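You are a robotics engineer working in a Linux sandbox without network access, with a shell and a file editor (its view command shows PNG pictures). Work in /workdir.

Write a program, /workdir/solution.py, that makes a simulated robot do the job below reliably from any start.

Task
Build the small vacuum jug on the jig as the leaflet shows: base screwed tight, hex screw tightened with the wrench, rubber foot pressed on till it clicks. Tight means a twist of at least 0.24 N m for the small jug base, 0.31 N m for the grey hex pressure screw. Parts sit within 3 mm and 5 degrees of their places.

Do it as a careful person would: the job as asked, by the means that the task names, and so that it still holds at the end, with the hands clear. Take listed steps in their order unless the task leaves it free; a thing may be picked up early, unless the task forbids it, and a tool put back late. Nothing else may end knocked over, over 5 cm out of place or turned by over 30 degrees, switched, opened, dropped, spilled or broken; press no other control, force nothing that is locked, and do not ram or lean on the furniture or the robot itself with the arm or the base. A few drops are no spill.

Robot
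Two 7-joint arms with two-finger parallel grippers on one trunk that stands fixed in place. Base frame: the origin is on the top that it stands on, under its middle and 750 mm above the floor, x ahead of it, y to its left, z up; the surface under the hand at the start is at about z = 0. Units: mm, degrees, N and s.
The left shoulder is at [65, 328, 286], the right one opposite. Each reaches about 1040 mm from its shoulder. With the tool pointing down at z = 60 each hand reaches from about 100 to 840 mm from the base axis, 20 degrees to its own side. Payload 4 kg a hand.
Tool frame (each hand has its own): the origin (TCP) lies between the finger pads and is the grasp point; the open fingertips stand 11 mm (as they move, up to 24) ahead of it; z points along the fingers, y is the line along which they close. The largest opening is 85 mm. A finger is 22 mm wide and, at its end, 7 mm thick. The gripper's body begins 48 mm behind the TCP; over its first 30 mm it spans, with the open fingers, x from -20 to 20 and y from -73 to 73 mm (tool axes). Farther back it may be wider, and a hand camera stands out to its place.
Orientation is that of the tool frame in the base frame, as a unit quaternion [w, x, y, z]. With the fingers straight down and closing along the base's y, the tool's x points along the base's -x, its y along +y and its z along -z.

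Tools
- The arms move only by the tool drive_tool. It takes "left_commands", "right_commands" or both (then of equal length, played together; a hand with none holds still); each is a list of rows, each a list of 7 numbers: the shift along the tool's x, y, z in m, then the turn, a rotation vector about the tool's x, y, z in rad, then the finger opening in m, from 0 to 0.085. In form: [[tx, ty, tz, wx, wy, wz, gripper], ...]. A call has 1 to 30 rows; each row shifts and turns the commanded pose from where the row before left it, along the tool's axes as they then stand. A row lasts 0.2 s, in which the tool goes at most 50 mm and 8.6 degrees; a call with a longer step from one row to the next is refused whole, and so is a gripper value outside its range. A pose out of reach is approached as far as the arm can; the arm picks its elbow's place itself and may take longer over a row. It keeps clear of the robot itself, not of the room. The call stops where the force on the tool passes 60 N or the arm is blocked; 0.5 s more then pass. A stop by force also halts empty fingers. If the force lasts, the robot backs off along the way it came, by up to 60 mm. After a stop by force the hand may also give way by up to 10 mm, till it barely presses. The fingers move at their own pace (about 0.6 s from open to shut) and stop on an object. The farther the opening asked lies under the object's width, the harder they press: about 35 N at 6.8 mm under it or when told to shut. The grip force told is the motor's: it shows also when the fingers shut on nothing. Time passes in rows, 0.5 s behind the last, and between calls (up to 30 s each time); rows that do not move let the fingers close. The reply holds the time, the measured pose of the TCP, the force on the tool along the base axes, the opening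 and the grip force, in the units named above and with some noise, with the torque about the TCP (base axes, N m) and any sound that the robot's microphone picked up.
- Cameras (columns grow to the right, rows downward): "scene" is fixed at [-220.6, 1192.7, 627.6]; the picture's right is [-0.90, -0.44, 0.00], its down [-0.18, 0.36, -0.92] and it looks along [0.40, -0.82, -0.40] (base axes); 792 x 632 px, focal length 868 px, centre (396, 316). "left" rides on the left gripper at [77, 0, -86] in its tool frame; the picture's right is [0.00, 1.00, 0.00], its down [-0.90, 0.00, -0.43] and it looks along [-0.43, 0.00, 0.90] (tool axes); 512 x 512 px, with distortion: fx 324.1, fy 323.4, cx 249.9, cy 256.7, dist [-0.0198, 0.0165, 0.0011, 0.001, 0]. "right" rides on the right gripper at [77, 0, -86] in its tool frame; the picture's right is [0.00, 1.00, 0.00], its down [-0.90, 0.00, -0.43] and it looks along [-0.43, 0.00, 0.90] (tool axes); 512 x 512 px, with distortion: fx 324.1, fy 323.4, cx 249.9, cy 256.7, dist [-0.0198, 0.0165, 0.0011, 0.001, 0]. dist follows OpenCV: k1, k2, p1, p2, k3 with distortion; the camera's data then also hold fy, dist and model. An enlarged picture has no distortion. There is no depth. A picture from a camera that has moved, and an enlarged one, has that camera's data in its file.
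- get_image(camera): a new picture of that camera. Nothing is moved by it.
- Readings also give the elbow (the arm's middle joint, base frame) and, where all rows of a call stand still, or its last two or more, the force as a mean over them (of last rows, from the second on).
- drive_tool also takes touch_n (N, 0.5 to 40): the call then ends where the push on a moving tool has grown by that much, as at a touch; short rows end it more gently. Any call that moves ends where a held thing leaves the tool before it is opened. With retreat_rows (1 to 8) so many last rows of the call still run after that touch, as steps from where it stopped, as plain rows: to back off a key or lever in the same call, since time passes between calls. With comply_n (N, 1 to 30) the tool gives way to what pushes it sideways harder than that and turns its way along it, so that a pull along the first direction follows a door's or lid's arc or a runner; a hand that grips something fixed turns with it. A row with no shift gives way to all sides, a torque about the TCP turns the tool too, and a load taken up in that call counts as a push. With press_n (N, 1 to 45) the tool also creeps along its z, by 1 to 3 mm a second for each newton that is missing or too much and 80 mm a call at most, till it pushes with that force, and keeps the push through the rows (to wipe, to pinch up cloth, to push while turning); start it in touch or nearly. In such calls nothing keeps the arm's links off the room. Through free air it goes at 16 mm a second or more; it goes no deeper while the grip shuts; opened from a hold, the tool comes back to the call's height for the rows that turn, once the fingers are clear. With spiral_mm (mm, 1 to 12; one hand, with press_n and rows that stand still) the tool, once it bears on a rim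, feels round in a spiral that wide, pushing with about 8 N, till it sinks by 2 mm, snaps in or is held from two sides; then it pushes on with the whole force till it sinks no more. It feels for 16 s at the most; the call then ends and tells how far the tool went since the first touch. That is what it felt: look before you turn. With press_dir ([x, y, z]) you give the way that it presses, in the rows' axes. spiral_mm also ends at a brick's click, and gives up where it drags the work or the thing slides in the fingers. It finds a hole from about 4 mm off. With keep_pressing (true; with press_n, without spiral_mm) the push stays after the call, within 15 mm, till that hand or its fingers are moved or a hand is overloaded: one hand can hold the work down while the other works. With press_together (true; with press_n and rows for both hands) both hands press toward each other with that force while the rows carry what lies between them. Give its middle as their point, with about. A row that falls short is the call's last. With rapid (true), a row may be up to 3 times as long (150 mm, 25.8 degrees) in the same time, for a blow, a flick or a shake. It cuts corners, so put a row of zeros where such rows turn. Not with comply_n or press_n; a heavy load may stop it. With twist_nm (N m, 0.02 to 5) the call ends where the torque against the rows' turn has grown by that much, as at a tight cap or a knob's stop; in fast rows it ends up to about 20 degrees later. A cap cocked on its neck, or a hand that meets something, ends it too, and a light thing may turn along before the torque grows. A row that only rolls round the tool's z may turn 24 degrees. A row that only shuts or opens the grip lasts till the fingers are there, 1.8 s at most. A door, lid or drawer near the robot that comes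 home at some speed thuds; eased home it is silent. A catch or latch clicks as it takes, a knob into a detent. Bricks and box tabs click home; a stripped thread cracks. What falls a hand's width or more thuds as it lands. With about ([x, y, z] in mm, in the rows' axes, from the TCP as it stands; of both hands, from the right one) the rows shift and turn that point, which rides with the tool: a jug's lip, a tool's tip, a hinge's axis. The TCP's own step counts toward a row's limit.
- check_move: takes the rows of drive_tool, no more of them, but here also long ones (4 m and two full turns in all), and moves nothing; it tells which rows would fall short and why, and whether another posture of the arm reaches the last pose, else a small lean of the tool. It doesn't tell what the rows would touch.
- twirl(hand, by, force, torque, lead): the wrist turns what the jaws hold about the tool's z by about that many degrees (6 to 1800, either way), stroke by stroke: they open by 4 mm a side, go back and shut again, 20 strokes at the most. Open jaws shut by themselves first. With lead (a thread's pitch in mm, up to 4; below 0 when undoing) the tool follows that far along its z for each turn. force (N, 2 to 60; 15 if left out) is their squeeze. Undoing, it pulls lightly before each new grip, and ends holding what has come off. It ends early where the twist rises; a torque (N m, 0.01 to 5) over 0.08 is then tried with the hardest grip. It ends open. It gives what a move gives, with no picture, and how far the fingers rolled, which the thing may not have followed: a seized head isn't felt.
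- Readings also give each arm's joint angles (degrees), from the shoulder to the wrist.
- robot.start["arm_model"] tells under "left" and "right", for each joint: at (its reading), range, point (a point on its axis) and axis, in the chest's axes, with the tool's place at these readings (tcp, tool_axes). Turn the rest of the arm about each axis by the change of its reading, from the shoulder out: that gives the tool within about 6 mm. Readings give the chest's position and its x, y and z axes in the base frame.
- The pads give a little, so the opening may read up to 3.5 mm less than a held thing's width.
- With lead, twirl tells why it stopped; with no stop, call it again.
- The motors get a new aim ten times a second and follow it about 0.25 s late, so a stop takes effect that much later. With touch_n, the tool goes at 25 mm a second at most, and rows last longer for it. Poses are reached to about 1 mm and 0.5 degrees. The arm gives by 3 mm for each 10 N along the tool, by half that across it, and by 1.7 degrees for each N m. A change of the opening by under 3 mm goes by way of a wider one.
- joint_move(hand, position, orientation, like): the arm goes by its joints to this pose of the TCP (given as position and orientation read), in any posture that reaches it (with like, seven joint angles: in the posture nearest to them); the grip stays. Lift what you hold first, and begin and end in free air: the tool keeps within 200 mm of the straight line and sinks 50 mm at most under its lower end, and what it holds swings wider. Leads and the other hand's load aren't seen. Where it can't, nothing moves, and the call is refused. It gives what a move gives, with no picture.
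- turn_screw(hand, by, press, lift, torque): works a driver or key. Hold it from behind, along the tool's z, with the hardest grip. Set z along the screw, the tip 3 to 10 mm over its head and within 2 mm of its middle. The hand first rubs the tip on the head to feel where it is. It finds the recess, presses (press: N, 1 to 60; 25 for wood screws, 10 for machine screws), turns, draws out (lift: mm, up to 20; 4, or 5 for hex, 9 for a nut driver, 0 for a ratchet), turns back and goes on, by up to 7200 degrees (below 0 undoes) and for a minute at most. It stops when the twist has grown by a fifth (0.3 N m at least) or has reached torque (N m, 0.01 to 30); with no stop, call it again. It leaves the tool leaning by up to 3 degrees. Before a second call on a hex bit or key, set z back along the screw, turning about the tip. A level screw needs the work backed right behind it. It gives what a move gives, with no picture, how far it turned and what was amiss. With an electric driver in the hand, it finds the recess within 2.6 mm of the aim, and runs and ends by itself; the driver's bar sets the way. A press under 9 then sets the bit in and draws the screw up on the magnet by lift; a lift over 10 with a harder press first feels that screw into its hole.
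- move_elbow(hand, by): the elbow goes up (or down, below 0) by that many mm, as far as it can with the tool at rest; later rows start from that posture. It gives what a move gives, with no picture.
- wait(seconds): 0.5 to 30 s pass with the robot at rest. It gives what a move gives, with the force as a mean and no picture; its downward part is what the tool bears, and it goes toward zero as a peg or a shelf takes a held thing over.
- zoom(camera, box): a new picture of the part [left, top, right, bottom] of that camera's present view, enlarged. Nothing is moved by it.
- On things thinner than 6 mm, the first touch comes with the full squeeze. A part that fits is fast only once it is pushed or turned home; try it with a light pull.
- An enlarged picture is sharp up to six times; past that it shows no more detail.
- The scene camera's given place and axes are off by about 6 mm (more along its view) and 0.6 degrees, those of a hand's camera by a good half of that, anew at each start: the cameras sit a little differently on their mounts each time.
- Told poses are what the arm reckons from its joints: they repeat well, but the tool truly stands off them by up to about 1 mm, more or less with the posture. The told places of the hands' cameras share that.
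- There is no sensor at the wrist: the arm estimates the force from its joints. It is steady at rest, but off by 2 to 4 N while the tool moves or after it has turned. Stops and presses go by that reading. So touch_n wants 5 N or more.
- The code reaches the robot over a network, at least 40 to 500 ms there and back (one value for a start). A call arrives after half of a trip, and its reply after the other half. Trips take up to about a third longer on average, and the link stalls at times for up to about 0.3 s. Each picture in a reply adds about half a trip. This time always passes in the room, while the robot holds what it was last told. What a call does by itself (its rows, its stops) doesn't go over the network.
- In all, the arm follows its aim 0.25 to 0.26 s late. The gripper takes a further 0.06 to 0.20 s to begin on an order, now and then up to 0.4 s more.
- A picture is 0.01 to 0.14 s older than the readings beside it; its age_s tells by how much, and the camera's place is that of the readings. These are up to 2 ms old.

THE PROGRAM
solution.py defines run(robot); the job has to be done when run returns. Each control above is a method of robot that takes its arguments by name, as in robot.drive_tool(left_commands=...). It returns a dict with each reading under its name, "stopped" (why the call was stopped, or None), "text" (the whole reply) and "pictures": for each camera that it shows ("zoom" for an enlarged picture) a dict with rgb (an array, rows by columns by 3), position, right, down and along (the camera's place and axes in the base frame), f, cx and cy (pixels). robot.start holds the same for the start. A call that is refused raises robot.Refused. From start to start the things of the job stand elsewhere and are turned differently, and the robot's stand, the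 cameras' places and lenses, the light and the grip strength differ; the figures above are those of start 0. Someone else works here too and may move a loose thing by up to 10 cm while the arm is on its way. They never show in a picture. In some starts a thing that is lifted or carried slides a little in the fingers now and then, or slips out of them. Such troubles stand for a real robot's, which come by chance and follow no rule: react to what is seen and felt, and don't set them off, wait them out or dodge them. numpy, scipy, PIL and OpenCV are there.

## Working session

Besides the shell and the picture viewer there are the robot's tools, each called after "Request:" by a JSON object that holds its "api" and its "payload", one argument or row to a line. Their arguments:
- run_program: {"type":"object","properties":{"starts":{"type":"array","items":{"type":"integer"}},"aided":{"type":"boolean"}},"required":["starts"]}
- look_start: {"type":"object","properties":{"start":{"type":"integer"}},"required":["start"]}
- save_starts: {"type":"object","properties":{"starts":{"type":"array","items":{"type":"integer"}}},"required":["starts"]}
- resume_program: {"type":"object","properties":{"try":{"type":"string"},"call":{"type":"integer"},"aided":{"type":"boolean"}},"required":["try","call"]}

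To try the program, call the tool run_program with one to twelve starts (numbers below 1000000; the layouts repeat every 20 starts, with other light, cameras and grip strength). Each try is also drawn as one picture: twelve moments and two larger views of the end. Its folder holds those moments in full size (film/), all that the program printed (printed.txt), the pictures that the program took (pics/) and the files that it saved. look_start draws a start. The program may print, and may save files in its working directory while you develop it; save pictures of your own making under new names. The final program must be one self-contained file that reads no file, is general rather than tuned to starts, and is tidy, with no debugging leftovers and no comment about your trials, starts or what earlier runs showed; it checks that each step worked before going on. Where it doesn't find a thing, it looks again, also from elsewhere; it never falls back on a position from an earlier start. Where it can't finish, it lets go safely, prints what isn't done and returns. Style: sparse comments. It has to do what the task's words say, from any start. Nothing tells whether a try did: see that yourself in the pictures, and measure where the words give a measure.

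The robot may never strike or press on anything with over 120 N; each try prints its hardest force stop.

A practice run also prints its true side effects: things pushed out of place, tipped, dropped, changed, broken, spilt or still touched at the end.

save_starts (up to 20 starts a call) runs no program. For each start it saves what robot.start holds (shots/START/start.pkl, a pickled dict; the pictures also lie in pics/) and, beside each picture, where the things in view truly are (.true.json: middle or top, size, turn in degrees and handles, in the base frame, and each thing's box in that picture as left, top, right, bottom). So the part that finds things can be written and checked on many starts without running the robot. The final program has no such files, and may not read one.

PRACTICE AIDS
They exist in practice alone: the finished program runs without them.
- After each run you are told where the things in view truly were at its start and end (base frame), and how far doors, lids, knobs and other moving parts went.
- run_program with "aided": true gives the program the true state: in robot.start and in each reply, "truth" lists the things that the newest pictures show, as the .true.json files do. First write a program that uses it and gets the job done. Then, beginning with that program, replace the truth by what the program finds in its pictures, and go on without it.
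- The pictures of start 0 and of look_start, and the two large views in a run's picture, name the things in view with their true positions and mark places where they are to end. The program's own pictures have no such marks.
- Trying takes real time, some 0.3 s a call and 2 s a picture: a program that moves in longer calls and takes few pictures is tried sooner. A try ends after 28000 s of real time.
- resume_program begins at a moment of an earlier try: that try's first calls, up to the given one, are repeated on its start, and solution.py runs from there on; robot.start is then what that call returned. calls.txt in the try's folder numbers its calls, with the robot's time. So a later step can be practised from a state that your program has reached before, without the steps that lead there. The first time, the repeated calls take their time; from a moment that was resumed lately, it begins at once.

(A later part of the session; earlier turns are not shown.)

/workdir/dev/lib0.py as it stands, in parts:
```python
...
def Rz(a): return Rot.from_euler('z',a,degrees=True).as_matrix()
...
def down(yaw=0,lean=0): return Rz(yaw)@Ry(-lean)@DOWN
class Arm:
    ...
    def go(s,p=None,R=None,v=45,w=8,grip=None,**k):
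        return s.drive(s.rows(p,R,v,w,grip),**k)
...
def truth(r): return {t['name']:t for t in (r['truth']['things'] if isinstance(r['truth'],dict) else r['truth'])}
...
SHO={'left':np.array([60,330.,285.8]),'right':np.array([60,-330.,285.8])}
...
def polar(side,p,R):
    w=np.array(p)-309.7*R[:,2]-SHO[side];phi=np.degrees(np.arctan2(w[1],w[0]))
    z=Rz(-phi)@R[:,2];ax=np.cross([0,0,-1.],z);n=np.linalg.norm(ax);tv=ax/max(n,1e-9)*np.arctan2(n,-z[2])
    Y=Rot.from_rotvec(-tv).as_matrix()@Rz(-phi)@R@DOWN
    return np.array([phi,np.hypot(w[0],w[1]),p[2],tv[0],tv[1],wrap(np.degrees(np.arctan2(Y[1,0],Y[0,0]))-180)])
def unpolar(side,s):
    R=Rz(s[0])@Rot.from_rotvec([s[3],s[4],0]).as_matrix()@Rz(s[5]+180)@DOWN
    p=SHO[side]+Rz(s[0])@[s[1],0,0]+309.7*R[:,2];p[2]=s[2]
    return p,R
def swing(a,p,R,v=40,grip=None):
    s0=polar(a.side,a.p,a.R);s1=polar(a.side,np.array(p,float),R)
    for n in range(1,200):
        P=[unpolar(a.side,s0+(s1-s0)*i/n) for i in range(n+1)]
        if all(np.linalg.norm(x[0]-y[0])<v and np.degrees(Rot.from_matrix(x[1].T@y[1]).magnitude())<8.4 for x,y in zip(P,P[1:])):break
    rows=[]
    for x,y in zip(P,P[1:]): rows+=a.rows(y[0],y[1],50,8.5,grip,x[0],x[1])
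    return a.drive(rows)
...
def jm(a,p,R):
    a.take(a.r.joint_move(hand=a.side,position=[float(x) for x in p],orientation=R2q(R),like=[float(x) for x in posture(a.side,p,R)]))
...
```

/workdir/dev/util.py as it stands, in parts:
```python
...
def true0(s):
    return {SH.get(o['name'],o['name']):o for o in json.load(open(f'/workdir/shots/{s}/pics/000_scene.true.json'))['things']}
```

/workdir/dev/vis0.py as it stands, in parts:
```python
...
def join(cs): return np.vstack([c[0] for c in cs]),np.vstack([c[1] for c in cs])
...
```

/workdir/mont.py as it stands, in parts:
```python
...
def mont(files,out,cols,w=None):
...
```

```bash
cd /workdir && cat dev/lib0.py && cat dev/e5.py && cat dev/vis0.py
```

```text
import numpy as np, cv2, pickle, json
from scipy.spatial.transform import Rotation as Rot
def q2R(q): return Rot.from_quat([q[1],q[2],q[3],q[0]]).as_matrix()
def R2q(R):
    q=Rot.from_matrix(R).as_quat(); return [float(q[3]),float(q[0]),float(q[1]),float(q[2])]
def Rz(a): return Rot.from_euler('z',a,degrees=True).as_matrix()
def Ry(a): return Rot.from_euler('y',a,degrees=True).as_matrix()
def Rx(a): return Rot.from_euler('x',a,degrees=True).as_matrix()
DOWN=np.diag([-1.,1,-1])
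def down(yaw=0,lean=0): return Rz(yaw)@Ry(-lean)@DOWN
class Arm:
    def __init__(s,robot,side):
        s.r=robot;s.side=side;s.take(robot.start);s.grip=min(85,s.open)
    def take(s,r):
        s.last=r;h=s.side
        s.p=np.array(r[h+'_position'],float);s.R=q2R(r[h+'_orientation']);s.F=np.array(r[h+'_wrist_force']);s.M=np.array(r[h+'_moment']);s.open=r[h+'_opening'];s.q=np.array(r[h+'_joint angles'])
        return r
    def rows(s,p=None,R=None,v=45,w=8,grip=None,p0=None,R0=None):
        p0=s.p if p0 is None else p0;R0=s.R if R0 is None else R0
        p=p0 if p is None else np.array(p,float);R=R0 if R is None else R
        if grip is not None: s.grip=grip
        rv=Rot.from_matrix(R0.T@R).as_rotvec()
        n=int(max(1,np.ceil(np.linalg.norm(p-p0)/v),np.ceil(np.degrees(np.linalg.norm(rv))/w)))
        out=[];Rc=R0
        for i in range(n):
            out.append([*(Rc.T@(p-p0)/n/1000),*(rv/n),s.grip/1000]);Rc=Rc@Rot.from_rotvec(rv/n).as_matrix()
        return [[float(x) for x in r] for r in out]
    def drive(s,rows,**k):
        for i in range(0,len(rows),30):
            r=s.take(s.r.drive_tool(**{s.side+'_commands':rows[i:i+30]},**k))
            if r['stopped']: print('STOP',s.side,r['stopped']);break
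        return r
    def go(s,p=None,R=None,v=45,w=8,grip=None,**k):
        return s.drive(s.rows(p,R,v,w,grip),**k)
    def still(s,n=1,grip=None,**k):
        if grip is not None: s.grip=grip
        return s.drive([[0,0,0,0,0,0,s.grip/1000]]*n,**k)
    def say(s,t=''):
        known=('position','orientation','wrist_force','moment','opening','grip_force','joint angles','elbow','chest','time:','joints allow')
        extra=[l for l in s.last['text'].split('\n') if not any(k in l.split(':')[0]+':' for k in known)]
        print(t,s.side,'t',s.last.get('time'),'p',s.p,'z',np.round(s.R[:,2],3),'yaw',round(np.degrees(np.arctan2(-s.R[1,0],-s.R[0,0])),1),'F',s.F,'M',s.M,'open',s.open,'gf',s.last[s.side+'_grip_force'],extra)
    def cam(s):
        c=s.p+s.R@np.array([77,0,-86.]);A=s.R@np.array([[0,1,0],[-.9025,0,-.4307],[-.4307,0,.9025]]).T
        return c,A
    def zoomat(s,P,rad,name=None):
        c,A=s.cam();k=s.r.start['pictures'].get(s.side) if 'pictures' in s.r.start else None
        if not k: k=dict(f=324,cx=252,cy=256)
        d=A.T@(np.array(P)-c);u=k['cx']+k['f']*d[0]/d[2];v=k['cy']+k['f']*d[1]/d[2];h=max(43,k['f']*rad/d[2])
        h=min(h,256);u=np.clip(u,h,512-h);v=np.clip(v,h,512-h)
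        r=s.r.zoom(camera=s.side,box=[int(u-h),int(v-h),int(u-h)+int(2*h),int(v-h)+int(2*h)])
        return r
def truth(r): return {t['name']:t for t in (r['truth']['things'] if isinstance(r['truth'],dict) else r['truth'])}
def viewpose(P,dist,yaw,lean,up=8):
    R=down(yaw,lean)
    a=np.radians(25.5-up);d=R@np.array([-np.sin(a),0,np.cos(a)])
    c=np.array(P)-d*dist
    return c-R@np.array([77,0,-86.]),R
def wrap(a): return (a+180)%360-180
SHO={'left':np.array([60,330.,285.8]),'right':np.array([60,-330.,285.8])}
def posture(side,p,R):
    w=np.array(p)-309.7*R[:,2]-SHO[side];phi=np.degrees(np.arctan2(w[1],w[0]));r=np.hypot(w[0],w[1]);d=np.linalg.norm(w)
    L1,L2=420.8,314.4
    j4=np.degrees(np.arccos(np.clip((d*d-L1*L1-L2*L2)/(2*L1*L2),-1,1)))
    j2=np.degrees(np.arctan2(r,w[2])-np.arctan2(L2*np.sin(np.radians(j4)),L1+L2*np.cos(np.radians(j4))))
    a,b,c=Rot.from_matrix((Rz(phi)@Ry(j2+j4)).T@R@np.diag([-1.,-1,1])).as_euler('ZYZ',degrees=True)
    s=1 if side=='left' else -1
    return np.array([-s*phi,j2,0,j4,s*a,b,s*c])
def polar(side,p,R):
    w=np.array(p)-309.7*R[:,2]-SHO[side];phi=np.degrees(np.arctan2(w[1],w[0]))
    z=Rz(-phi)@R[:,2];ax=np.cross([0,0,-1.],z);n=np.linalg.norm(ax);tv=ax/max(n,1e-9)*np.arctan2(n,-z[2])
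    Y=Rot.from_rotvec(-tv).as_matrix()@Rz(-phi)@R@DOWN
    return np.array([phi,np.hypot(w[0],w[1]),p[2],tv[0],tv[1],wrap(np.degrees(np.arctan2(Y[1,0],Y[0,0]))-180)])
def unpolar(side,s):
    R=Rz(s[0])@Rot.from_rotvec([s[3],s[4],0]).as_matrix()@Rz(s[5]+180)@DOWN
    p=SHO[side]+Rz(s[0])@[s[1],0,0]+309.7*R[:,2];p[2]=s[2]
    return p,R
def swing(a,p,R,v=40,grip=None):
    s0=polar(a.side,a.p,a.R);s1=polar(a.side,np.array(p,float),R)
    for n in range(1,200):
        P=[unpolar(a.side,s0+(s1-s0)*i/n) for i in range(n+1)]
        if all(np.linalg.norm(x[0]-y[0])<v and np.degrees(Rot.from_matrix(x[1].T@y[1]).magnitude())<8.4 for x,y in zip(P,P[1:])):break
    rows=[]
    for x,y in zip(P,P[1:]): rows+=a.rows(y[0],y[1],50,8.5,grip,x[0],x[1])
    return a.drive(rows)
def fly(a,p,R,h=300,grip=None):
    if a.p[2]<h-3:a.go([*a.p[:2],h])
    swing(a,[p[0],p[1],max(h,p[2])],R,grip=grip)
    if p[2]<h:a.go(p,R)
def azi(a,P): d=np.array(P)[:2]-SHO[a.side][:2];return np.degrees(np.arctan2(d[1],d[0]))
def jm(a,p,R):
    a.take(a.r.joint_move(hand=a.side,position=[float(x) for x in p],orientation=R2q(R),like=[float(x) for x in posture(a.side,p,R)]))
def parkpose(a):
    s=1 if a.side=='left' else -1
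    return unpolar(a.side,[s*45,280,340,0,0,0])
np.set_printoptions(suppress=True,precision=2,linewidth=200)
def say(s,t=''):
    known=('position','orientation','wrist_force','moment','opening','grip_force','joint angles','elbow','chest','time:','joints allow','mean force')
    extra=[l for l in s.last['text'].split('\n') if not any(k in l.split(':')[0]+':' for k in known)]
    print(t,s.side[0],'t',round(s.last.get('time')),'p',s.p,'yaw',round(np.degrees(np.arctan2(-s.R[1,0],-s.R[0,0])),1),'F',s.F,'M',s.M,'op',s.open,'gf',s.last[s.side+'_grip_force'],extra or '')
Arm.say=say
NAMES={'shell':'small jug shell','ring':'small seal ring','liner':'small glass liner','cushion':'red rubber cushion','base':'small jug base','screw':'grey hex pressure screw','foot':'grey rubber foot','wrench':'bench socket wrench'}
def tell(r,*names):
    T=truth(r)
    print('   TRUE',[(n,T[NAMES[n]]['centre'],T[NAMES[n]]['yaw'],T[NAMES[n]]['tilt'],T[NAMES[n]]['foot_top_z']) for n in names if NAMES[n] in T])
def tip(o): return float(np.interp(o,[0,27,43,58,72,85],[24,23.3,21.8,19.3,15.7,11]))
def tpick(a,n,z,yaw,w,sq=10,op=85):
    def where():
        t=truth(a.r.get_image(camera='scene'))[NAMES[n]];c=np.array(t['centre'],float)
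        if n=='shell': c=c+Rz(t['yaw'])@[11,0,0]
        return c,(yaw(t['yaw']) if callable(yaw) else yaw)
    c,y=where()
    for i in range(3):
        fly(a,[c[0],c[1],z+70],down(y),grip=op,h=300 if i==0 else z+70);c2,y=where()
        if np.linalg.norm(c2-c)<2:break
        print('MOVED',n,c,c2);c=c2
    a.go([c[0],c[1],z],down(y),v=20);a.still(1,max(0,w-sq));a.say('grip '+n)
_d=Arm.drive
def drive(s,rows,**k):
    for i in range(0,len(rows),30):
        r=s.take(s.r.drive_tool(**{s.side+'_commands':rows[i:i+30]},**k))
        if r['stopped']: break
    return r
Arm.drive=drive
def say(s,t=''):
    known=('position','orientation','wrist_force','moment','opening','grip_force','joint angles','elbow','chest','time:','joints allow','mean force')
    extra=[l.split('; the commanded')[0][:260] for l in s.last['text'].split('\n') if not any(k in l.split(':')[0]+':' for k in known)]
    print(t,s.side[0],'t',round(s.last.get('time')),'p',s.p,'yaw',round(np.degrees(np.arctan2(-s.R[1,0],-s.R[0,0])),1),'F',s.F,'M',s.M,'op',s.open,'gf',s.last[s.side+'_grip_force'],extra or '')
Arm.say=say
def roll(a,deg,step,**k):
    n=int(np.ceil(abs(deg)/step));return a.drive([[0,0,0,0,0,float(np.radians(deg/n)),a.grip/1000]]*n,**k)
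def run(robot):
    L=Arm(robot,'left');R=Arm(robot,'right')
    for a in (L,R):
        s=polar(a.side,a.p,a.R);s[1]=min(s[1],340);s[2]=400;p,_=unpolar(a.side,s);a.go(p);a.say('in')
    for a,s in ((L,1),(R,-1)):
        jm(a,*unpolar(a.side,[s*35,280,380,0,0,0]));print(a.q)
    for a,s in ((L,1),(R,-1)):
        for az in (-70,-35,0,35):
            p=SHO[a.side]+Rz(s*az)@[310,0,0];p[2]=390
            swing(a,p,down(s*az+180,-10));print(a.q,(a.p-p).round(1));robot.zoom(camera=a.side,box=[0,0,512,512])
import numpy as np, cv2
from scipy.spatial.transform import Rotation as Rot
from scipy.optimize import least_squares
class View:
    def __init__(s,pic,mount=None):
        s.rgb=pic['rgb'];s.f=pic['f'];s.c=np.array([pic['cx'],pic['cy']])-0.5
        A=np.array([pic['right'],pic['down'],pic['along']],float).T
        s.told=(np.array(pic['position'],float),Rot.from_matrix(A).as_matrix())
        s.soft=cv2.GaussianBlur(np.sqrt(s.rgb.astype(np.float32)+4)*16,(0,0),1.0)
        s.correct(np.zeros(6) if mount is None else mount)
    def correct(s,m):
        s.at=s.told[0]+s.told[1]@m[:3];s.axes=s.told[1]@Rot.from_rotvec(np.radians(m[3:6])).as_matrix()
    def project(s,P):
        d=(np.asarray(P,float)-s.at)@s.axes
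        return s.c+s.f*d[...,:2]/np.maximum(d[...,2:],1e-3)
    def ray(s,uv):
        uv=(np.asarray(uv,float)-s.c)/s.f
        return np.concatenate([uv,np.ones_like(uv[...,:1])],-1)@s.axes.T
    def onz(s,uv,z):
        d=s.ray(uv);return s.at+d*(z-s.at[2])/d[...,2:]
    def sample(s,uv,img=None):
        uv=np.asarray(uv,np.float32)
        return cv2.remap(s.soft if img is None else img,uv[...,0],uv[...,1],cv2.INTER_LINEAR,borderMode=cv2.BORDER_REPLICATE)
    def edges(s,P,T,reach):
        uv=s.project(P);t=s.project(P+0.01*T)-uv;t/=np.linalg.norm(t,axis=1,keepdims=True)+1e-12
        n=np.stack([t[:,1],-t[:,0]],1);k=np.arange(-reach-1.5,reach+1.6,0.5)
        pr=s.sample(uv[:,None]+k[None,:,None]*n[:,None])
        g=np.linalg.norm(pr[:,2:]-pr[:,:-2],axis=2);k=k[1:-1]
        pk=(g[:,1:-1]>=g[:,:-2])&(g[:,1:-1]>g[:,2:])
        sc=np.where(pk,g[:,1:-1],0)*np.exp(-0.5*(k[1:-1]/reach)**2);i=sc.argmax(1)+1;r=np.arange(len(P))
        a,b,c=g[r,i-1],g[r,i],g[r,i+1];off=k[i]+0.25*(a-c)/np.minimum(a-2*b+c,-1e-6)
        ok=(sc.max(1)>0)&(b>2)&(uv>2).all(1)&(uv<509).all(1)
        return uv+np.where(ok,off,0)[:,None]*n,n,ok*np.minimum(b/8,1)
def circle(c,r,n=60,R=np.eye(3)):
    a=np.linspace(0,2*np.pi,n,endpoint=False);u=np.stack([np.cos(a),np.sin(a),0*a],1);t=np.stack([-np.sin(a),np.cos(a),0*a],1)
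    return np.asarray(c)+r*u@R.T,t@R.T
def line(a,b,n=20):
    a=np.asarray(a,float);b=np.asarray(b,float);k=np.linspace(.06,.94,n)[:,None]
    return a+k*(b-a),np.tile((b-a)/np.linalg.norm(b-a),(n,1))
def join(cs): return np.vstack([c[0] for c in cs]),np.vstack([c[1] for c in cs])
def fit(views,model,x,reaches,prior=None):
    x=np.array(x,float)
    for reach in reaches:
        E=[v.edges(*model(x,v),reach) for v in views]
        def res(x):
            out=[]
            for v,(e,n,w) in zip(views,E):
                P=model(x,v)[0];out.append(w*((v.project(P)-e)*n).sum(1))
            return np.concatenate(out+([prior(x)] if prior else []))
        s=least_squares(res,x,loss='cauchy',f_scale=max(0.7,reach/4),max_nfev=20);x=s.x
    return x,s.fun
def draw(v,P,img=None,col=(0,255,255),gain=True):
    if img is None: img=(np.sqrt(v.rgb[:,:,::-1]/255.)*255).astype(np.uint8).copy() if gain else v.rgb[:,:,::-1].copy()
    for u in v.project(P): cv2.circle(img,tuple(int(round(k*16)) for k in np.clip(u,-999,999)),10,col,-1,cv2.LINE_AA,4)
    return img
```

```bash
cd /workdir && cat dev/ba.py dev/util.py mont.py last.sh; cat dev/meas.py
```

```text
import sys;sys.path.insert(0,'/workdir/dev');sys.path.insert(0,'/workdir')
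from util import *;from vis0 import *;from mont import mont
np.set_printoptions(suppress=True,precision=2,linewidth=170)
fs=sorted(glob.glob('runs/005_start1/pics/*zoom.png'));ims=[]
for F in (fs[:6],fs[-6:]):
    V=[View(load(f)) for f in F]
    for v in V: v.f0=v.f
    def model(x,v):
        v.correct(x[:6]);J=np.array([x[6],x[7],0]);R=Rot.from_euler('z',x[8],degrees=True).as_matrix()
        w,y0,y1,zp,zt,rt,px,py,pz,pr=x[9:19]
        C=J+np.array([[-w,y0,zp],[w,y0,zp],[w,y1,zp],[-w,y1,zp]])@R.T
        return join([line(C[i],C[i-1],30) for i in range(4)]+[circle(J+[0,0,zt],rt,40)]+[circle(J+R@[s*px,py,pz],pr,12) for s in(-1,1)])
    x0=np.array([0,0,0,0,0,0,325,-60,0,54.5,-59.4,74.4,9,123.5,5,11.7,42,34,1.6]);x0[:6]=[-1,-2.7,0,-.16,-.14,.35] if F[0]==fs[0] else [3.9,1.1,1.6,.2,-.17,.4]
    x,r=fit(V,model,x0,[8,5],lambda x:(x-x0)*np.r_[[.01]*9,[3]*10]);print(x)
    x,r=fit(V,model,x,[6,4,3,2,2],lambda x:(x-x0)*.01);print(x,np.median(abs(r)),[round(float(np.sqrt((k**2).mean())),2) for k in r[:-19].reshape(6,-1)])
    ims+=[draw(v,model(x,v)[0]) for v in V[1:3]]
mont(ims,'v/a.png',4,480)
import json,pickle,numpy as np,cv2,glob,os
def load(f):
    f=f.replace('.png','');p=json.load(open(f+'.json'))
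    p={k:(np.array(v) if isinstance(v,list) else v) for k,v in p.items()};p['rgb']=cv2.imread(f+'.png')[:,:,::-1].copy();return p
def ray(p,u,v): return p['along']+p['right']*(u-p['cx'])/p['f']+p['down']*(v-p['cy'])/p.get('fy',p['f'])
def onz(p,u,v,z): d=ray(p,u,v);return p['position']+d*(z-p['position'][2])/d[2]
def tri(obs):
    A=np.zeros((3,3));b=np.zeros(3)
    for p,u,v in obs:
        d=ray(p,u,v);d/=np.linalg.norm(d);M=np.eye(3)-np.outer(d,d);A+=M;b+=M@p['position']
    return np.linalg.solve(A,b)
SH={'small jug shell':'shell','small seal ring':'ring','small glass liner':'liner','red rubber cushion':'cushion','small jug base':'base','grey hex pressure screw':'screw','grey rubber foot':'foot','bench socket wrench':'wrench','leaflet':'leaflet'}
def true0(s):
    return {SH.get(o['name'],o['name']):o for o in json.load(open(f'/workdir/shots/{s}/pics/000_scene.true.json'))['things']}
import sys,cv2,numpy as np
def mont(files,out,cols,w=None):
    ims=[cv2.imread(f) if isinstance(f,str) else f for f in files]
    if w: ims=[cv2.resize(i,(w,int(i.shape[0]*w/i.shape[1])),interpolation=cv2.INTER_AREA if w<i.shape[1] else cv2.INTER_CUBIC) for i in ims]
    H=max(i.shape[0] for i in ims);W=max(i.shape[1] for i in ims)
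    rows=(len(ims)+cols-1)//cols
    M=np.zeros((rows*H,cols*W,3),np.uint8)
    for k,i in enumerate(ims):
        r,c=divmod(k,cols);M[r*H:r*H+i.shape[0],c*W:c*W+i.shape[1]]=i
        t=files[k][-28:] if isinstance(files[k],str) else str(k)
        cv2.putText(M,t,(c*W+3,r*H+14),0,0.45,(0,255,255),1)
    cv2.imwrite(out,M)
if __name__=='__main__':
    mont(sys.argv[4:],sys.argv[1],int(sys.argv[2]),int(sys.argv[3]))
#!/bin/bash
ls -d /workdir/runs/*/ | sort | tail -${1:-1}
import sys;sys.path.insert(0,'/workdir/dev');sys.path.insert(0,'/workdir')
from util import *;from vis0 import *;from mont import mont
def grid(v,o,ex,ey,half,px=500):
    k=(np.arange(px)+.5)/px*2*half-half
    P=np.array(o)+k[None,:,None]*np.array(ex)-k[:,None,None]*np.array(ey)
    im=v.sample(v.project(P),(np.power(v.rgb[:,:,::-1]/255.,.45)*255).astype(np.uint8)).copy();ov=im.copy()
    for t in range(-int(half//10)*10,int(half)+1,10):
        u=int((t+half)/2/half*px);cv2.line(ov,(u,0),(u,px),(0,255,255),1);cv2.line(ov,(0,u),(px,u),(0,255,255),1)
    im=cv2.addWeighted(im,.8,ov,.2,0)
    for t in range(-int(half//10)*10,int(half)+1,10):
        u=int((t+half)/2/half*px);cv2.putText(im,str(t),(u-8,px-4),0,.35,(0,255,255));cv2.putText(im,str(int(-t+(o[2] if ey[2] else 0))),(2,u+4),0,.35,(0,255,255))
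    return im
def top(v,o,half): return grid(v,o,[1,0,0],[0,1,0],half)
def side(v,o,half):
    d=np.array(o)-v.at;d[2]=0;d/=np.linalg.norm(d);return grid(v,o,[d[1],-d[0],0],[0,0,1],half)
if __name__=='__main__':
    ML=np.array([-1,-2.75,.6,-.16,-.14,.35]);MR=np.array([3.9,1.2,1.6,.2,-.17,.43])
    g=lambda n,m:View(load(f'runs/003_start1/pics/{n:03d}_zoom'),m)
    mont([top(g(61,ML),[379,82,106],60),top(g(61,ML),[379,82,50],70),side(g(57,ML),[379,82,60],70),side(g(66,ML),[498,293,70],75),
      top(g(81,ML),[385,286,40],30),top(g(39,MR),[181,-60,75],35),top(g(29,MR),[401,-274,60],35),side(g(24,MR),[401,-274,40],50)],'v/a.png',4)
```

```bash
cd /workdir && cat dev/e2.py dev/e3.py dev/e4.py; cat runs/016_start0/printed.txt; python3 - <<'E'
import sys;sys.path.insert(0,'dev')
from util import *
for s in range(20):
    try:
        T=true0(s)
    except Exception as e: print(s,e);continue
    print(s,' '.join(f"{k[:5]}({T[k]['centre'][0]:.0f},{T[k]['centre'][1]:.0f},{T[k]['yaw']:.0f})" for k in ['ring','shell','liner','cushion','base','screw','foot','wrench','leaflet'] if k in T))
print(true0(0))
E
```

```text
def run(robot):
    L=Arm(robot,'left');R=Arm(robot,'right')
    J=np.array([325,-64,0.])
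    for a in (L,R):
        jm(a,*parkpose(a));a.say('park');print(a.q,posture(a.side,a.p,a.R).round(1))
    for a in (L,R):
        for roll,lean,dist in [(-120,0,260),(-60,-20,260),(0,15,250),(0,-20,330),(60,-5,240),(120,-15,280)]:
            p,Rr=viewpose(J+[0,8,30],dist,azi(a,J)+180+roll,lean,12)
            swing(a,p,Rr);a.still(1);print(p.round(1),(a.p-p).round(1),a.q);a.zoomat(J+[0,8,35],100)
        if a is L:
            p=np.array([325,-64,220.]);Rr=down(azi(a,J)+180);swing(a,p,Rr)
            for i in range(3): a.say('s');a.still(1)
            for i in range(3): a.go(p,Rr);a.say('g')
            for i in range(5): a.drive([[0.0003,0,0,0,0,0,0.085]]);a.say('step')
            for g in (85,58,43,27,0): a.still(1,g);a.say('grip');robot.zoom(camera='left',box=[0,0,512,512])
        swing(a,*parkpose(a))
def run(robot):
    L=Arm(robot,'left');R=Arm(robot,'right')
    J=np.array([324.4,-59.8,0.])
    for a in (L,R): jm(a,*parkpose(a))
    p,Rr=viewpose(J+[0,0,130],300,90,40,-15);swing(R,p,Rr)
    def obs(z,rad,*n): tell(R.zoomat(J+[0,0,z],rad),*n)
    def own(): robot.zoom(camera='left',box=[106,130,406,430])
    tpick(L,'shell',95,lambda y:y,72)
    fly(L,J+[0,0,95+135],down(-90));L.say('over');obs(170,90,'shell');own()
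    L.go(J+[0,0,95+50],down(-90),v=10,touch_n=8);L.say('mid');obs(100,90,'shell')
    L.go(J+[0,0,95+5],down(-90),v=4,touch_n=8);L.say('down');L.still(1,85);L.say('open');obs(70,90,'shell')
    tpick(L,'ring',33+tip(43),180,43);L.go(L.p+[0,0,30],v=10)
    yaw=azi(L,J)+180
    fly(L,J+[0,0,135+tip(43)],down(yaw))
    L.go(J+[0,0,118+tip(43)],down(yaw),v=4,touch_n=6);L.say('down');obs(130,50,'ring');L.still(1,55);L.say('open');L.go(L.p+[0,0,60]);own()
    tpick(L,'liner',102+tip(57),180,57)
    fly(L,J+[0,0,98+tip(57)+135],down(yaw))
    L.go(J+[0,0,110+tip(57)],down(yaw),v=5,touch_n=6);L.say('down');obs(130,50,'liner');L.still(1,70);L.say('open');L.go(L.p+[0,0,60]);obs(130,50,'liner','ring')
    tpick(L,'cushion',2+tip(43),170,43)
    fly(L,J+[0,0,165+tip(43)],down(yaw))
    L.go(J+[0,0,130+tip(43)],down(yaw),v=2,touch_n=6);L.say('down');L.still(1,60);L.go(L.p+[0,0,60]);obs(150,50,'cushion','liner','ring','shell')
    fly(L,*parkpose(L))
    J=np.array([325.2,-59.3,0.])
    tpick(R,'base',55+tip(51),220,51);R.go([*R.p[:2],300])
    p,Rr=viewpose(J+[0,0,170],300,-80,50,-10);swing(L,p,Rr);L.say('obs')
    def obs(z,rad,*n): tell(L.zoomat(J+[0,0,z],rad),*n)
    yaw=azi(R,J)+180
    fly(R,J+[0,0,55+tip(51)+165],down(yaw));obs(190,70,'base');robot.zoom(camera='right',box=[106,130,406,430])
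    R.go(J+[0,0,55+tip(51)+95],down(yaw),v=3,touch_n=6);R.say('down');obs(150,70,'base')
def run(robot):
    robot.start=robot.wait(seconds=0.5)
    L=Arm(robot,'left');R=Arm(robot,'right');R.grip=0
    J=np.array([324.6,-60.1,0.])
    def obs(z,rad,*n): L.zoomat(J+[0,0,z],rad);tell(robot.get_image(camera='scene'),*n)
    own=lambda:robot.zoom(camera='right',box=[136,170,376,410])
    roll(R,-40,4);R.say();tell(R.last,'wrench','screw','base')
    R.go([*R.p[:2],300],v=8);tell(R.last,'wrench','screw','base')
    fly(R,[401,-274,90],down(-119));R.go([401,-274,50],v=4,touch_n=8);R.say('put');R.still(1,70);R.go(R.p+[0,0,60])
    F=np.array([170,-334,0.]);Rr=down(178,28)
    p=F+[0,0,2]-Rr[:,2]*tip(58)+[0,0,11*np.sin(np.radians(28))]-[3,0,0]
    fly(R,p+[0,0,60],Rr,grip=75);R.say('hover');print(p,R.q);R.go(p,v=15);R.still(1,0);R.say('grip');print(R.q);own()
    R.go(R.p+[0,0,60]);tell(robot.get_image(camera='scene'),'foot');rel=R.R.T@(np.array(truth(R.last)[NAMES['foot']]['centre'])-[0,0,11]-R.p);print(rel)
    Rr=down(azi(R,J)+180,28)
    fly(R,J+[0,0,196]-Rr@rel,Rr);obs(190,45,'foot');own()
    R.go(J+[0,0,165]-Rr@rel,Rr,v=2,touch_n=5);R.say('touch');obs(190,45,'foot')
    R.still(1,75);R.go(R.p+[0,0,40]);obs(190,45,'foot')
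    R.go(J+[0,0,235],down(azi(R,J)+180),grip=20);R.go(J+[0,0,205],v=2,touch_n=5);R.say('touch');tell(R.last,'foot')
    for f in (10,20,30,40):
        R.still(6,press_n=f);R.say(str(f));tell(R.last,'foot')
    print([k for k in R.last])
    R.go(R.p+[0,0,60]);obs(190,45,'foot','base')
in l t 1 p [399.2 358.3 400.1] yaw 0.0 F [-0.5  1.2 -1.1] M [-0.13 -0.11  0.03] op 85.3 gf 0.0 
in r t 2 p [301.  -91.3 399.6] yaw -0.0 F [0.7 1.4 1.1] M [-0.21  0.11 -0.03] op 85.3 gf 0.0 
[-32.3  -4.7   2.4  97.6   0.4  87.1  -0.4]
[-29.1  -4.8   5.7  97.6   0.3  87.2  -0.4]
[ 11.3 -11.8 -45.3  98.4 -10.5  79.9  14.3] [-2.3  0.5  1.3]
[ -2.   -8.  -29.8  98.4  -5.4  79.    7.4] [ 1.8  0.8 -1.5]
[-15.6  -8.1 -12.5  99.2  -2.5  78.4   3.6] [-0.1 -0.9  0.6]
[-29.5  -7.9   4.3  99.3   1.   78.7  -1.5] [ 0.8 -1.  -0.5]
[ 12.3 -11.  -44.9  98.6 -10.1  79.6  13.7] [-1.5 -0.3 -2.1]
[ -0.9  -8.4 -29.1  98.3  -5.3  79.    7.5] [1.  0.3 0.8]
[-14.8  -7.9 -11.9  99.   -2.1  78.7   3.1] [-0.8 -0.2  0.4]
[-32.9  -7.8   1.4  99.1   0.7  78.9  -0.9] [1.  0.8 0.8]
0 ring(385,486,-90) shell(295,240,17) liner(378,275,-174) cushi(485,370,145) base(294,-4,-98) screw(272,-88,160) foot(398,-298,-42) wrenc(448,-107,-91) leafl(593,79,-89)
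1 ring(385,286,-90) shell(379,82,41) liner(498,293,16) cushi(291,266,124) base(181,-60,53) screw(299,-450,169) foot(170,-334,17) wrenc(401,-274,-119) leafl(609,-134,-87)
2 ring(385,386,-90) shell(235,137,23) liner(273,329,13) cushi(487,422,-5) base(307,-104,-171) screw(393,-67,4) foot(142,-252,-100) wrenc(407,-263,-70) leafl(563,112,-96)
3 ring(385,286,-90) shell(253,355,-90) liner(211,210,41) cushi(272,121,-142) base(162,-69,111) screw(235,-334,-90) foot(137,-214,-34) wrenc(369,-277,-108) leafl(553,-28,-91)
4 ring(335,336,-90) shell(69,197,111) liner(366,-168,-135) cushi(338,151,-83) base(128,2,41) screw(163,-271,-172) foot(332,-464,-140) wrenc(241,-231,-83) leafl(569,-10,-90)
5 ring(385,286,-90) shell(152,97,150) liner(358,112,72) cushi(217,1,174) base(201,-240,109) screw(198,-445,-151) foot(199,-86,-27) wrenc(334,-274,-98) leafl(566,-76,-85)
6 ring(385,286,-90) shell(382,119,134) liner(139,192,174) cushi(207,82,-155) base(320,-310,-109) screw(318,-204,-98) foot(274,-429,-151) wrenc(442,-311,-108) leafl(596,43,-95)
7 ring(385,386,-90) shell(343,201,121) liner(444,71,47) cushi(196,150,-81) base(234,-144,-139) screw(243,-4,-93) foot(242,-286,-64) wrenc(408,-245,-79) leafl(615,47,-90)
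8 ring(385,286,-90) shell(495,329,-63) liner(122,234,30) cushi(293,106,-144) base(432,-67,121) screw(291,-339,-25) foot(299,-487,104) wrenc(446,-321,-96) leafl(594,1,-90)
9 ring(335,436,-90) shell(182,56,-112) liner(271,273,143) cushi(394,140,-52) base(137,240,-94) screw(378,40,169) foot(246,-278,-81) wrenc(394,-117,-101) leafl(561,108,-90)
10 ring(385,286,-90) shell(446,32,-120) liner(498,289,91) cushi(221,108,-96) base(448,-120,149) screw(275,-446,68) foot(186,-337,-72) wrenc(357,-343,-87) leafl(619,-60,-90)
11 ring(385,286,-90) shell(100,107,-12) liner(456,404,-34) cushi(361,104,-105) base(155,-143,47) screw(194,-386,-156) foot(411,-123,169) wrenc(398,-305,-100) leafl(586,-40,-84)
12 ring(385,286,-90) shell(120,128,-157) liner(259,386,-67) cushi(375,71,-90) base(208,-164,158) screw(431,-87,-21) foot(184,-361,117) wrenc(401,-297,-69) leafl(595,-34,-90)
13 ring(385,386,-90) shell(284,225,-130) liner(490,288,18) cushi(186,83,-58) screw(364,-260,87) foot(161,-336,120) wrenc(412,-114,-111) leafl(597,-12,-86)
14 ring(335,436,-90) shell(387,94,65) liner(186,308,-149) cushi(174,221,153) base(223,-162,-162) foot(287,-323,99) wrenc(341,-89,-107) leafl(555,110,-91)
15 ring(385,286,-90) shell(414,43,-129) liner(136,218,100) cushi(507,209,-171) base(193,-364,-25) screw(289,-178,-13) foot(225,-267,-9) wrenc(470,-186,-85) leafl(619,-60,-90)
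16 ring(385,286,-90) shell(266,101,-39) liner(236,269,-144) cushi(431,88,-49) base(158,-235,-96) screw(450,-46,115) foot(414,-219,69) wrenc(299,-311,-75) leafl(595,-55,-92)
17 ring(335,536,-90) shell(81,208,-115) liner(297,352,-177) cushi(199,418,48) base(84,-163,14) screw(98,41,88) foot(336,-216,-43) wrenc(406,6,-92) leafl(558,238,-90)
18 shell(321,221,-140) liner(187,286,-157) base(118,4,171) screw(19,-84,-160) foot(321,-328,-28) wrenc(354,-123,-72) leafl(519,140,-90)
19 ring(335,336,-90) shell(339,152,105) liner(67,201,-100) cushi(249,408,-111) base(122,76,174) screw(368,-34,175) foot(254,-246,117) wrenc(384,-253,-98) leafl(559,-48,-93)
{'shell': {'name': 'small jug shell', 'centre': [295.0, 240.0, 53.0], 'size': [101.0, 72.0, 106.0], 'yaw': 17.0, 'tilt': 0, 'foot_top_z': [0.0, 106.0], 'handles': [[250.0, 227.0, 40.0]], 'box': [330, 338, 401, 423]}, 'ring': {'name': 'small seal ring', 'centre': [385.0, 486.0, 37.0], 'size': [43.0, 43.0, 6.0], 'yaw': -90.0, 'tilt': 0, 'foot_top_z': [34.0, 40.0], 'box': [188, 454, 224, 478]}, 'liner': {'name': 'small glass liner', 'centre': [378.0, 275.0, 29.0], 'size': [57.0, 57.0, 132.0], 'yaw': -174.0, 'tilt': 90, 'foot_top_z': [-9.0, 67.0], 'box': [270, 365, 332, 430]}, 'cushion': {'name': 'red rubber cushion', 'centre': [485.0, 370.0, 7.0], 'size': [43.0, 43.0, 15.0], 'yaw': 145.0, 'tilt': 0, 'foot_top_z': [0.0, 15.0], 'box': [184, 413, 217, 437]}, 'base': {'name': 'small jug base', 'centre': [294.0, -4.0, 38.0], 'size': [72.0, 72.0, 75.0], 'yaw': -98.0, 'tilt': 0, 'foot_top_z': [0.0, 75.0], 'handles': [[294.0, -4.0, 65.0]], 'box': [412, 300, 456, 357]}, 'screw': {'name': 'grey hex pressure screw', 'centre': [272.0, -88.0, 11.0], 'size': [31.0, 27.0, 22.0], 'yaw': 160.0, 'tilt': 0, 'foot_top_z': [0.0, 22.0], 'box': [457, 316, 474,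 332]}, 'foot': {'name': 'grey rubber foot', 'centre': [398.0, -298.0, 11.0], 'size': [58.0, 58.0, 22.0], 'yaw': -42.0, 'tilt': 0, 'foot_top_z': [0.0, 22.0], 'box': [430, 264, 455, 285]}, 'wrench': {'name': 'bench socket wrench', 'centre': [448.0, -107.0, 36.0], 'size': [200.0, 43.0, 72.0], 'yaw': -91.0, 'tilt': 0, 'foot_top_z': [0.0, 72.0], 'handles': [[448.0, -107.0, 65.0]], 'box': [348, 256, 406, 314]}, 'leaflet': {'name': 'leaflet', 'centre': [593.0, 79.0, 133.0], 'size': [420.0, 193.0, 265.0], 'yaw': -89.0, 'tilt': 0, 'foot_top_z': [0.0, 265.0], 'box': [127, 153, 359, 401]}}
```

View /workdir/start0/pics/000_scene.png

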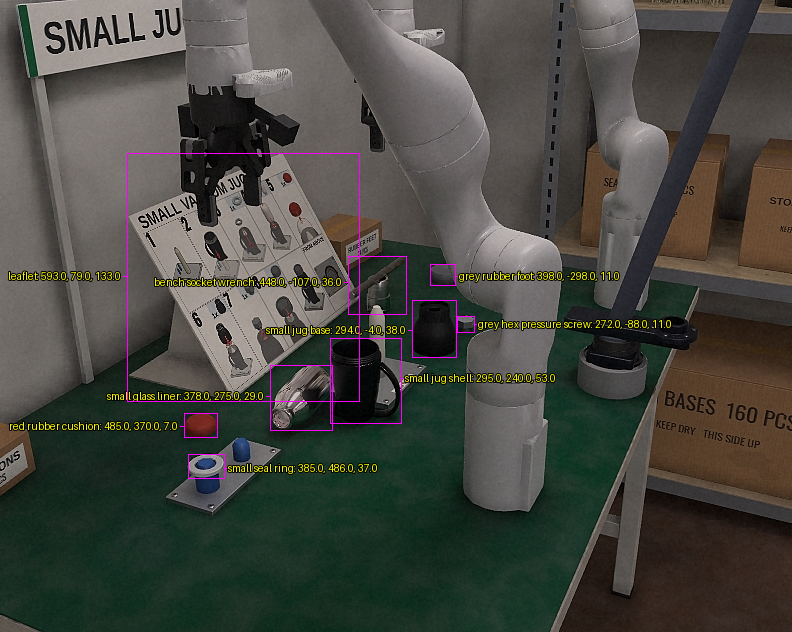

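View /workdir/v/a.png

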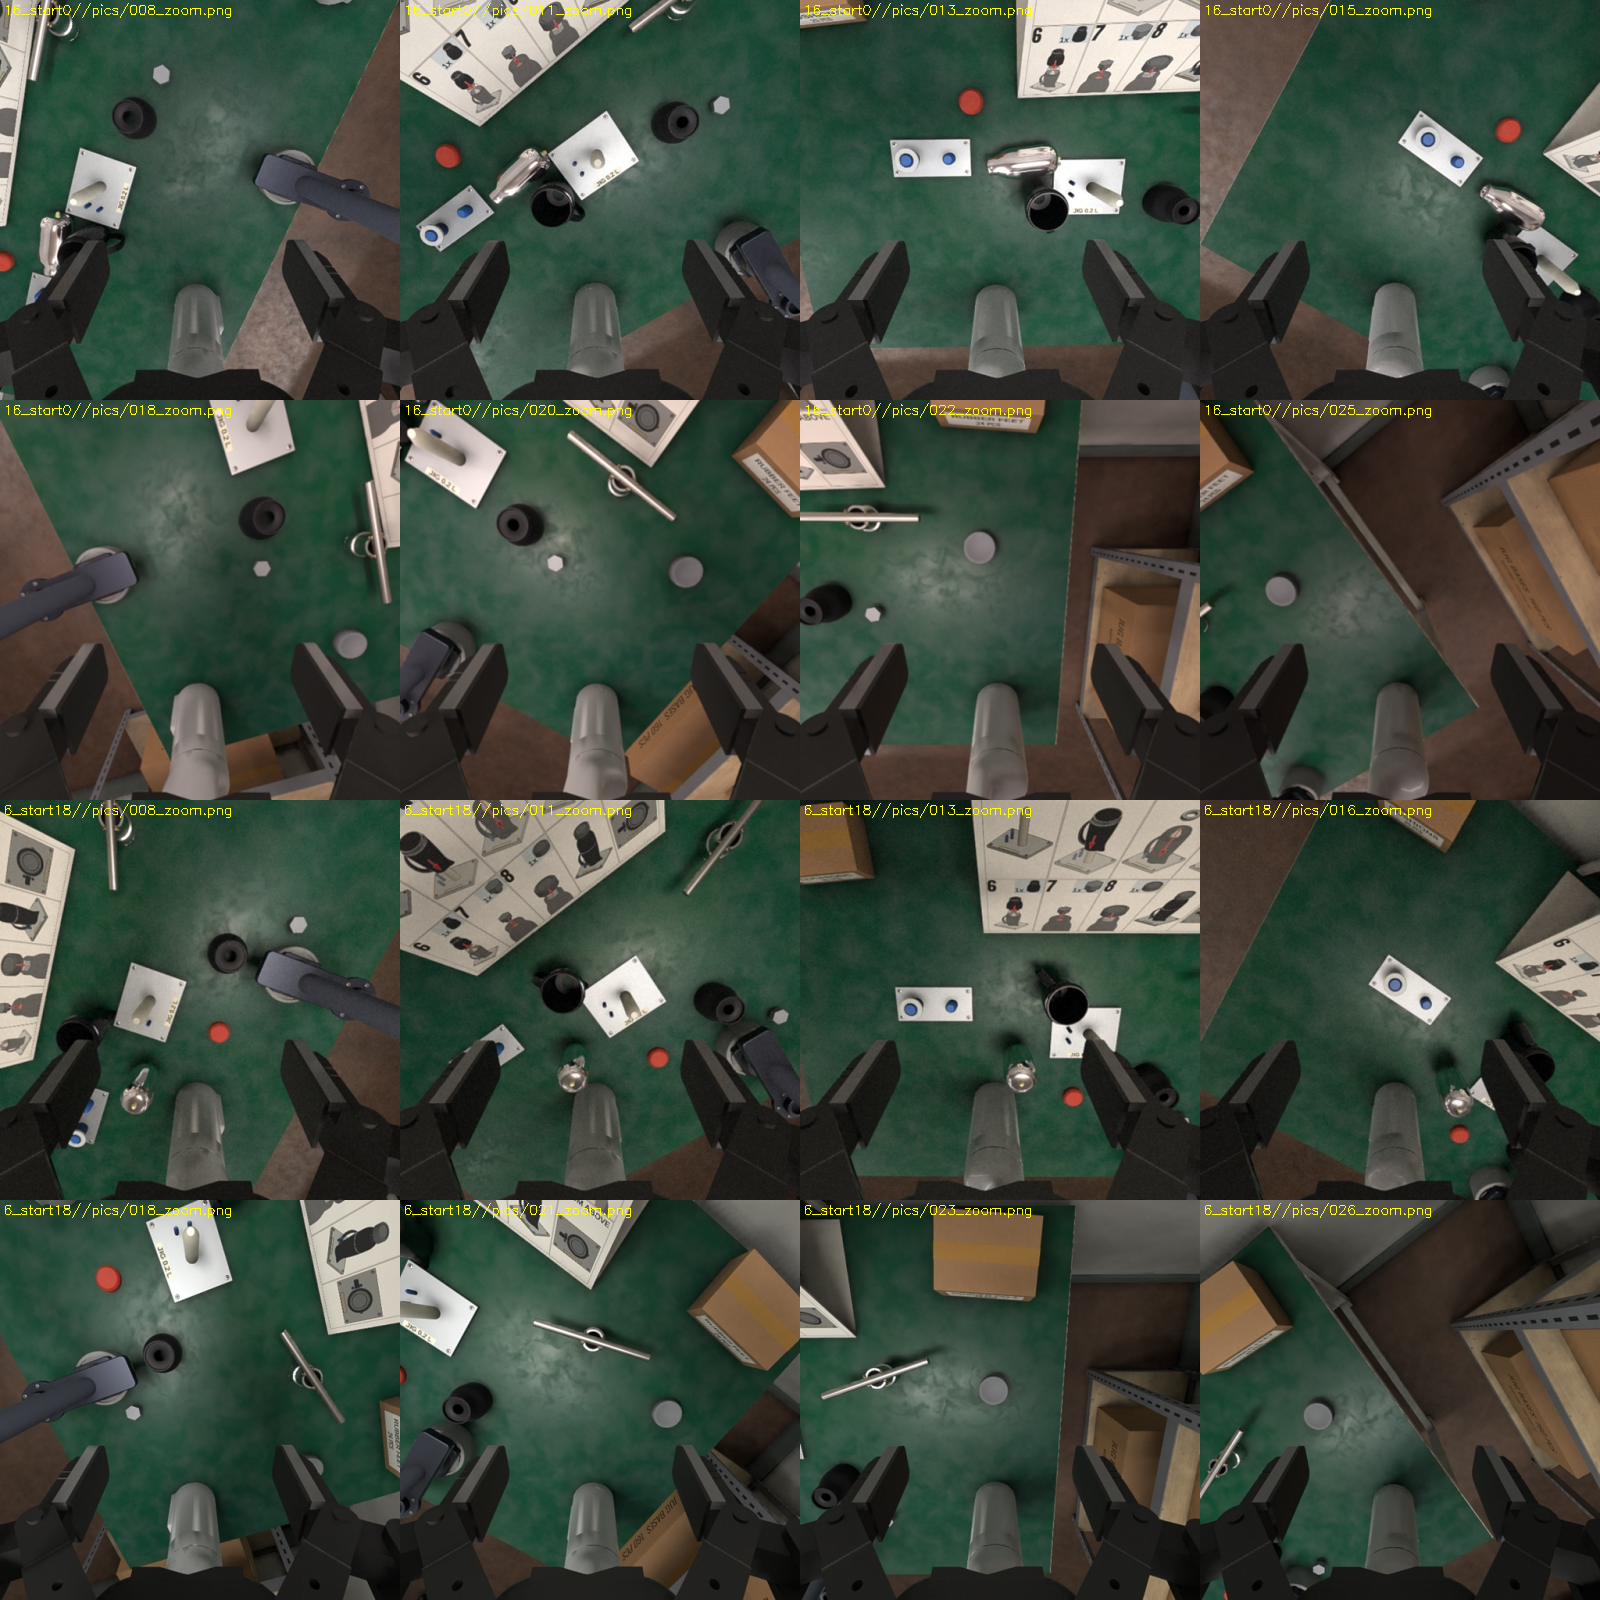

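```bash
cd /workdir && cat > dev/e6.py <<'E'
def run(robot):
    L=Arm(robot,'left');R=Arm(robot,'right');T=truth(robot.start)
    for a in (L,R):
        s=polar(a.side,a.p,a.R);s[1]=min(s[1],340);s[2]=400;p,_=unpolar(a.side,s);a.go(p)
    for a,s in ((L,1),(R,-1)):
        p=SHO[a.side]+Rz(s*30)@[310,0,0];p[2]=390
        jm(a,p,down(s*30+180,-10))
    for a,s in ((L,1),(R,-1)):
        for az in (-72,-38,-4,30):
            p=SHO[a.side]+Rz(s*az)@[310,0,0];p[2]=390
            swing(a,p,down(s*az+180,-10));T.update(truth(robot.zoom(camera=a.side,box=[0,0,512,512])))
        T.update(truth(robot.get_image(camera='scene')));T.update(truth(robot.get_image(camera=a.side)))
    json.dump(T,open('truth.json','w'))
E
cat dev/lib0.py dev/e6.py > solution.py; ls runs/016_start0 runs/016_start0/pics; python3 - <<'E'
import sys;sys.path.insert(0,'/workdir/dev');sys.path.insert(0,'/workdir')
from meas import *
fs=sorted(glob.glob('runs/003_start1/pics/*zoom.png'))
ims=[]
for f in fs:
    i=(np.power(cv2.imread(f)/255.,.6)*255).astype(np.uint8);cv2.putText(i,f[-12:-9],(200,40),0,1.3,(0,255,255),2);ims.append(i)
mont(ims,'v/a.png',8,230);print(len(fs))
E
```

```text
runs/016_start0:
calls.txt
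film
film.png
pics
printed.txt
solution.py

runs/016_start0/pics:
000_left.json
000_left.png
000_right.json
000_right.png
000_scene.json
000_scene.png
008_zoom.json
008_zoom.png
011_zoom.json
011_zoom.png
013_zoom.json
013_zoom.png
015_zoom.json
015_zoom.png
018_zoom.json
018_zoom.png
020_zoom.json
020_zoom.png
022_zoom.json
022_zoom.png
025_zoom.json
025_zoom.png
18
```

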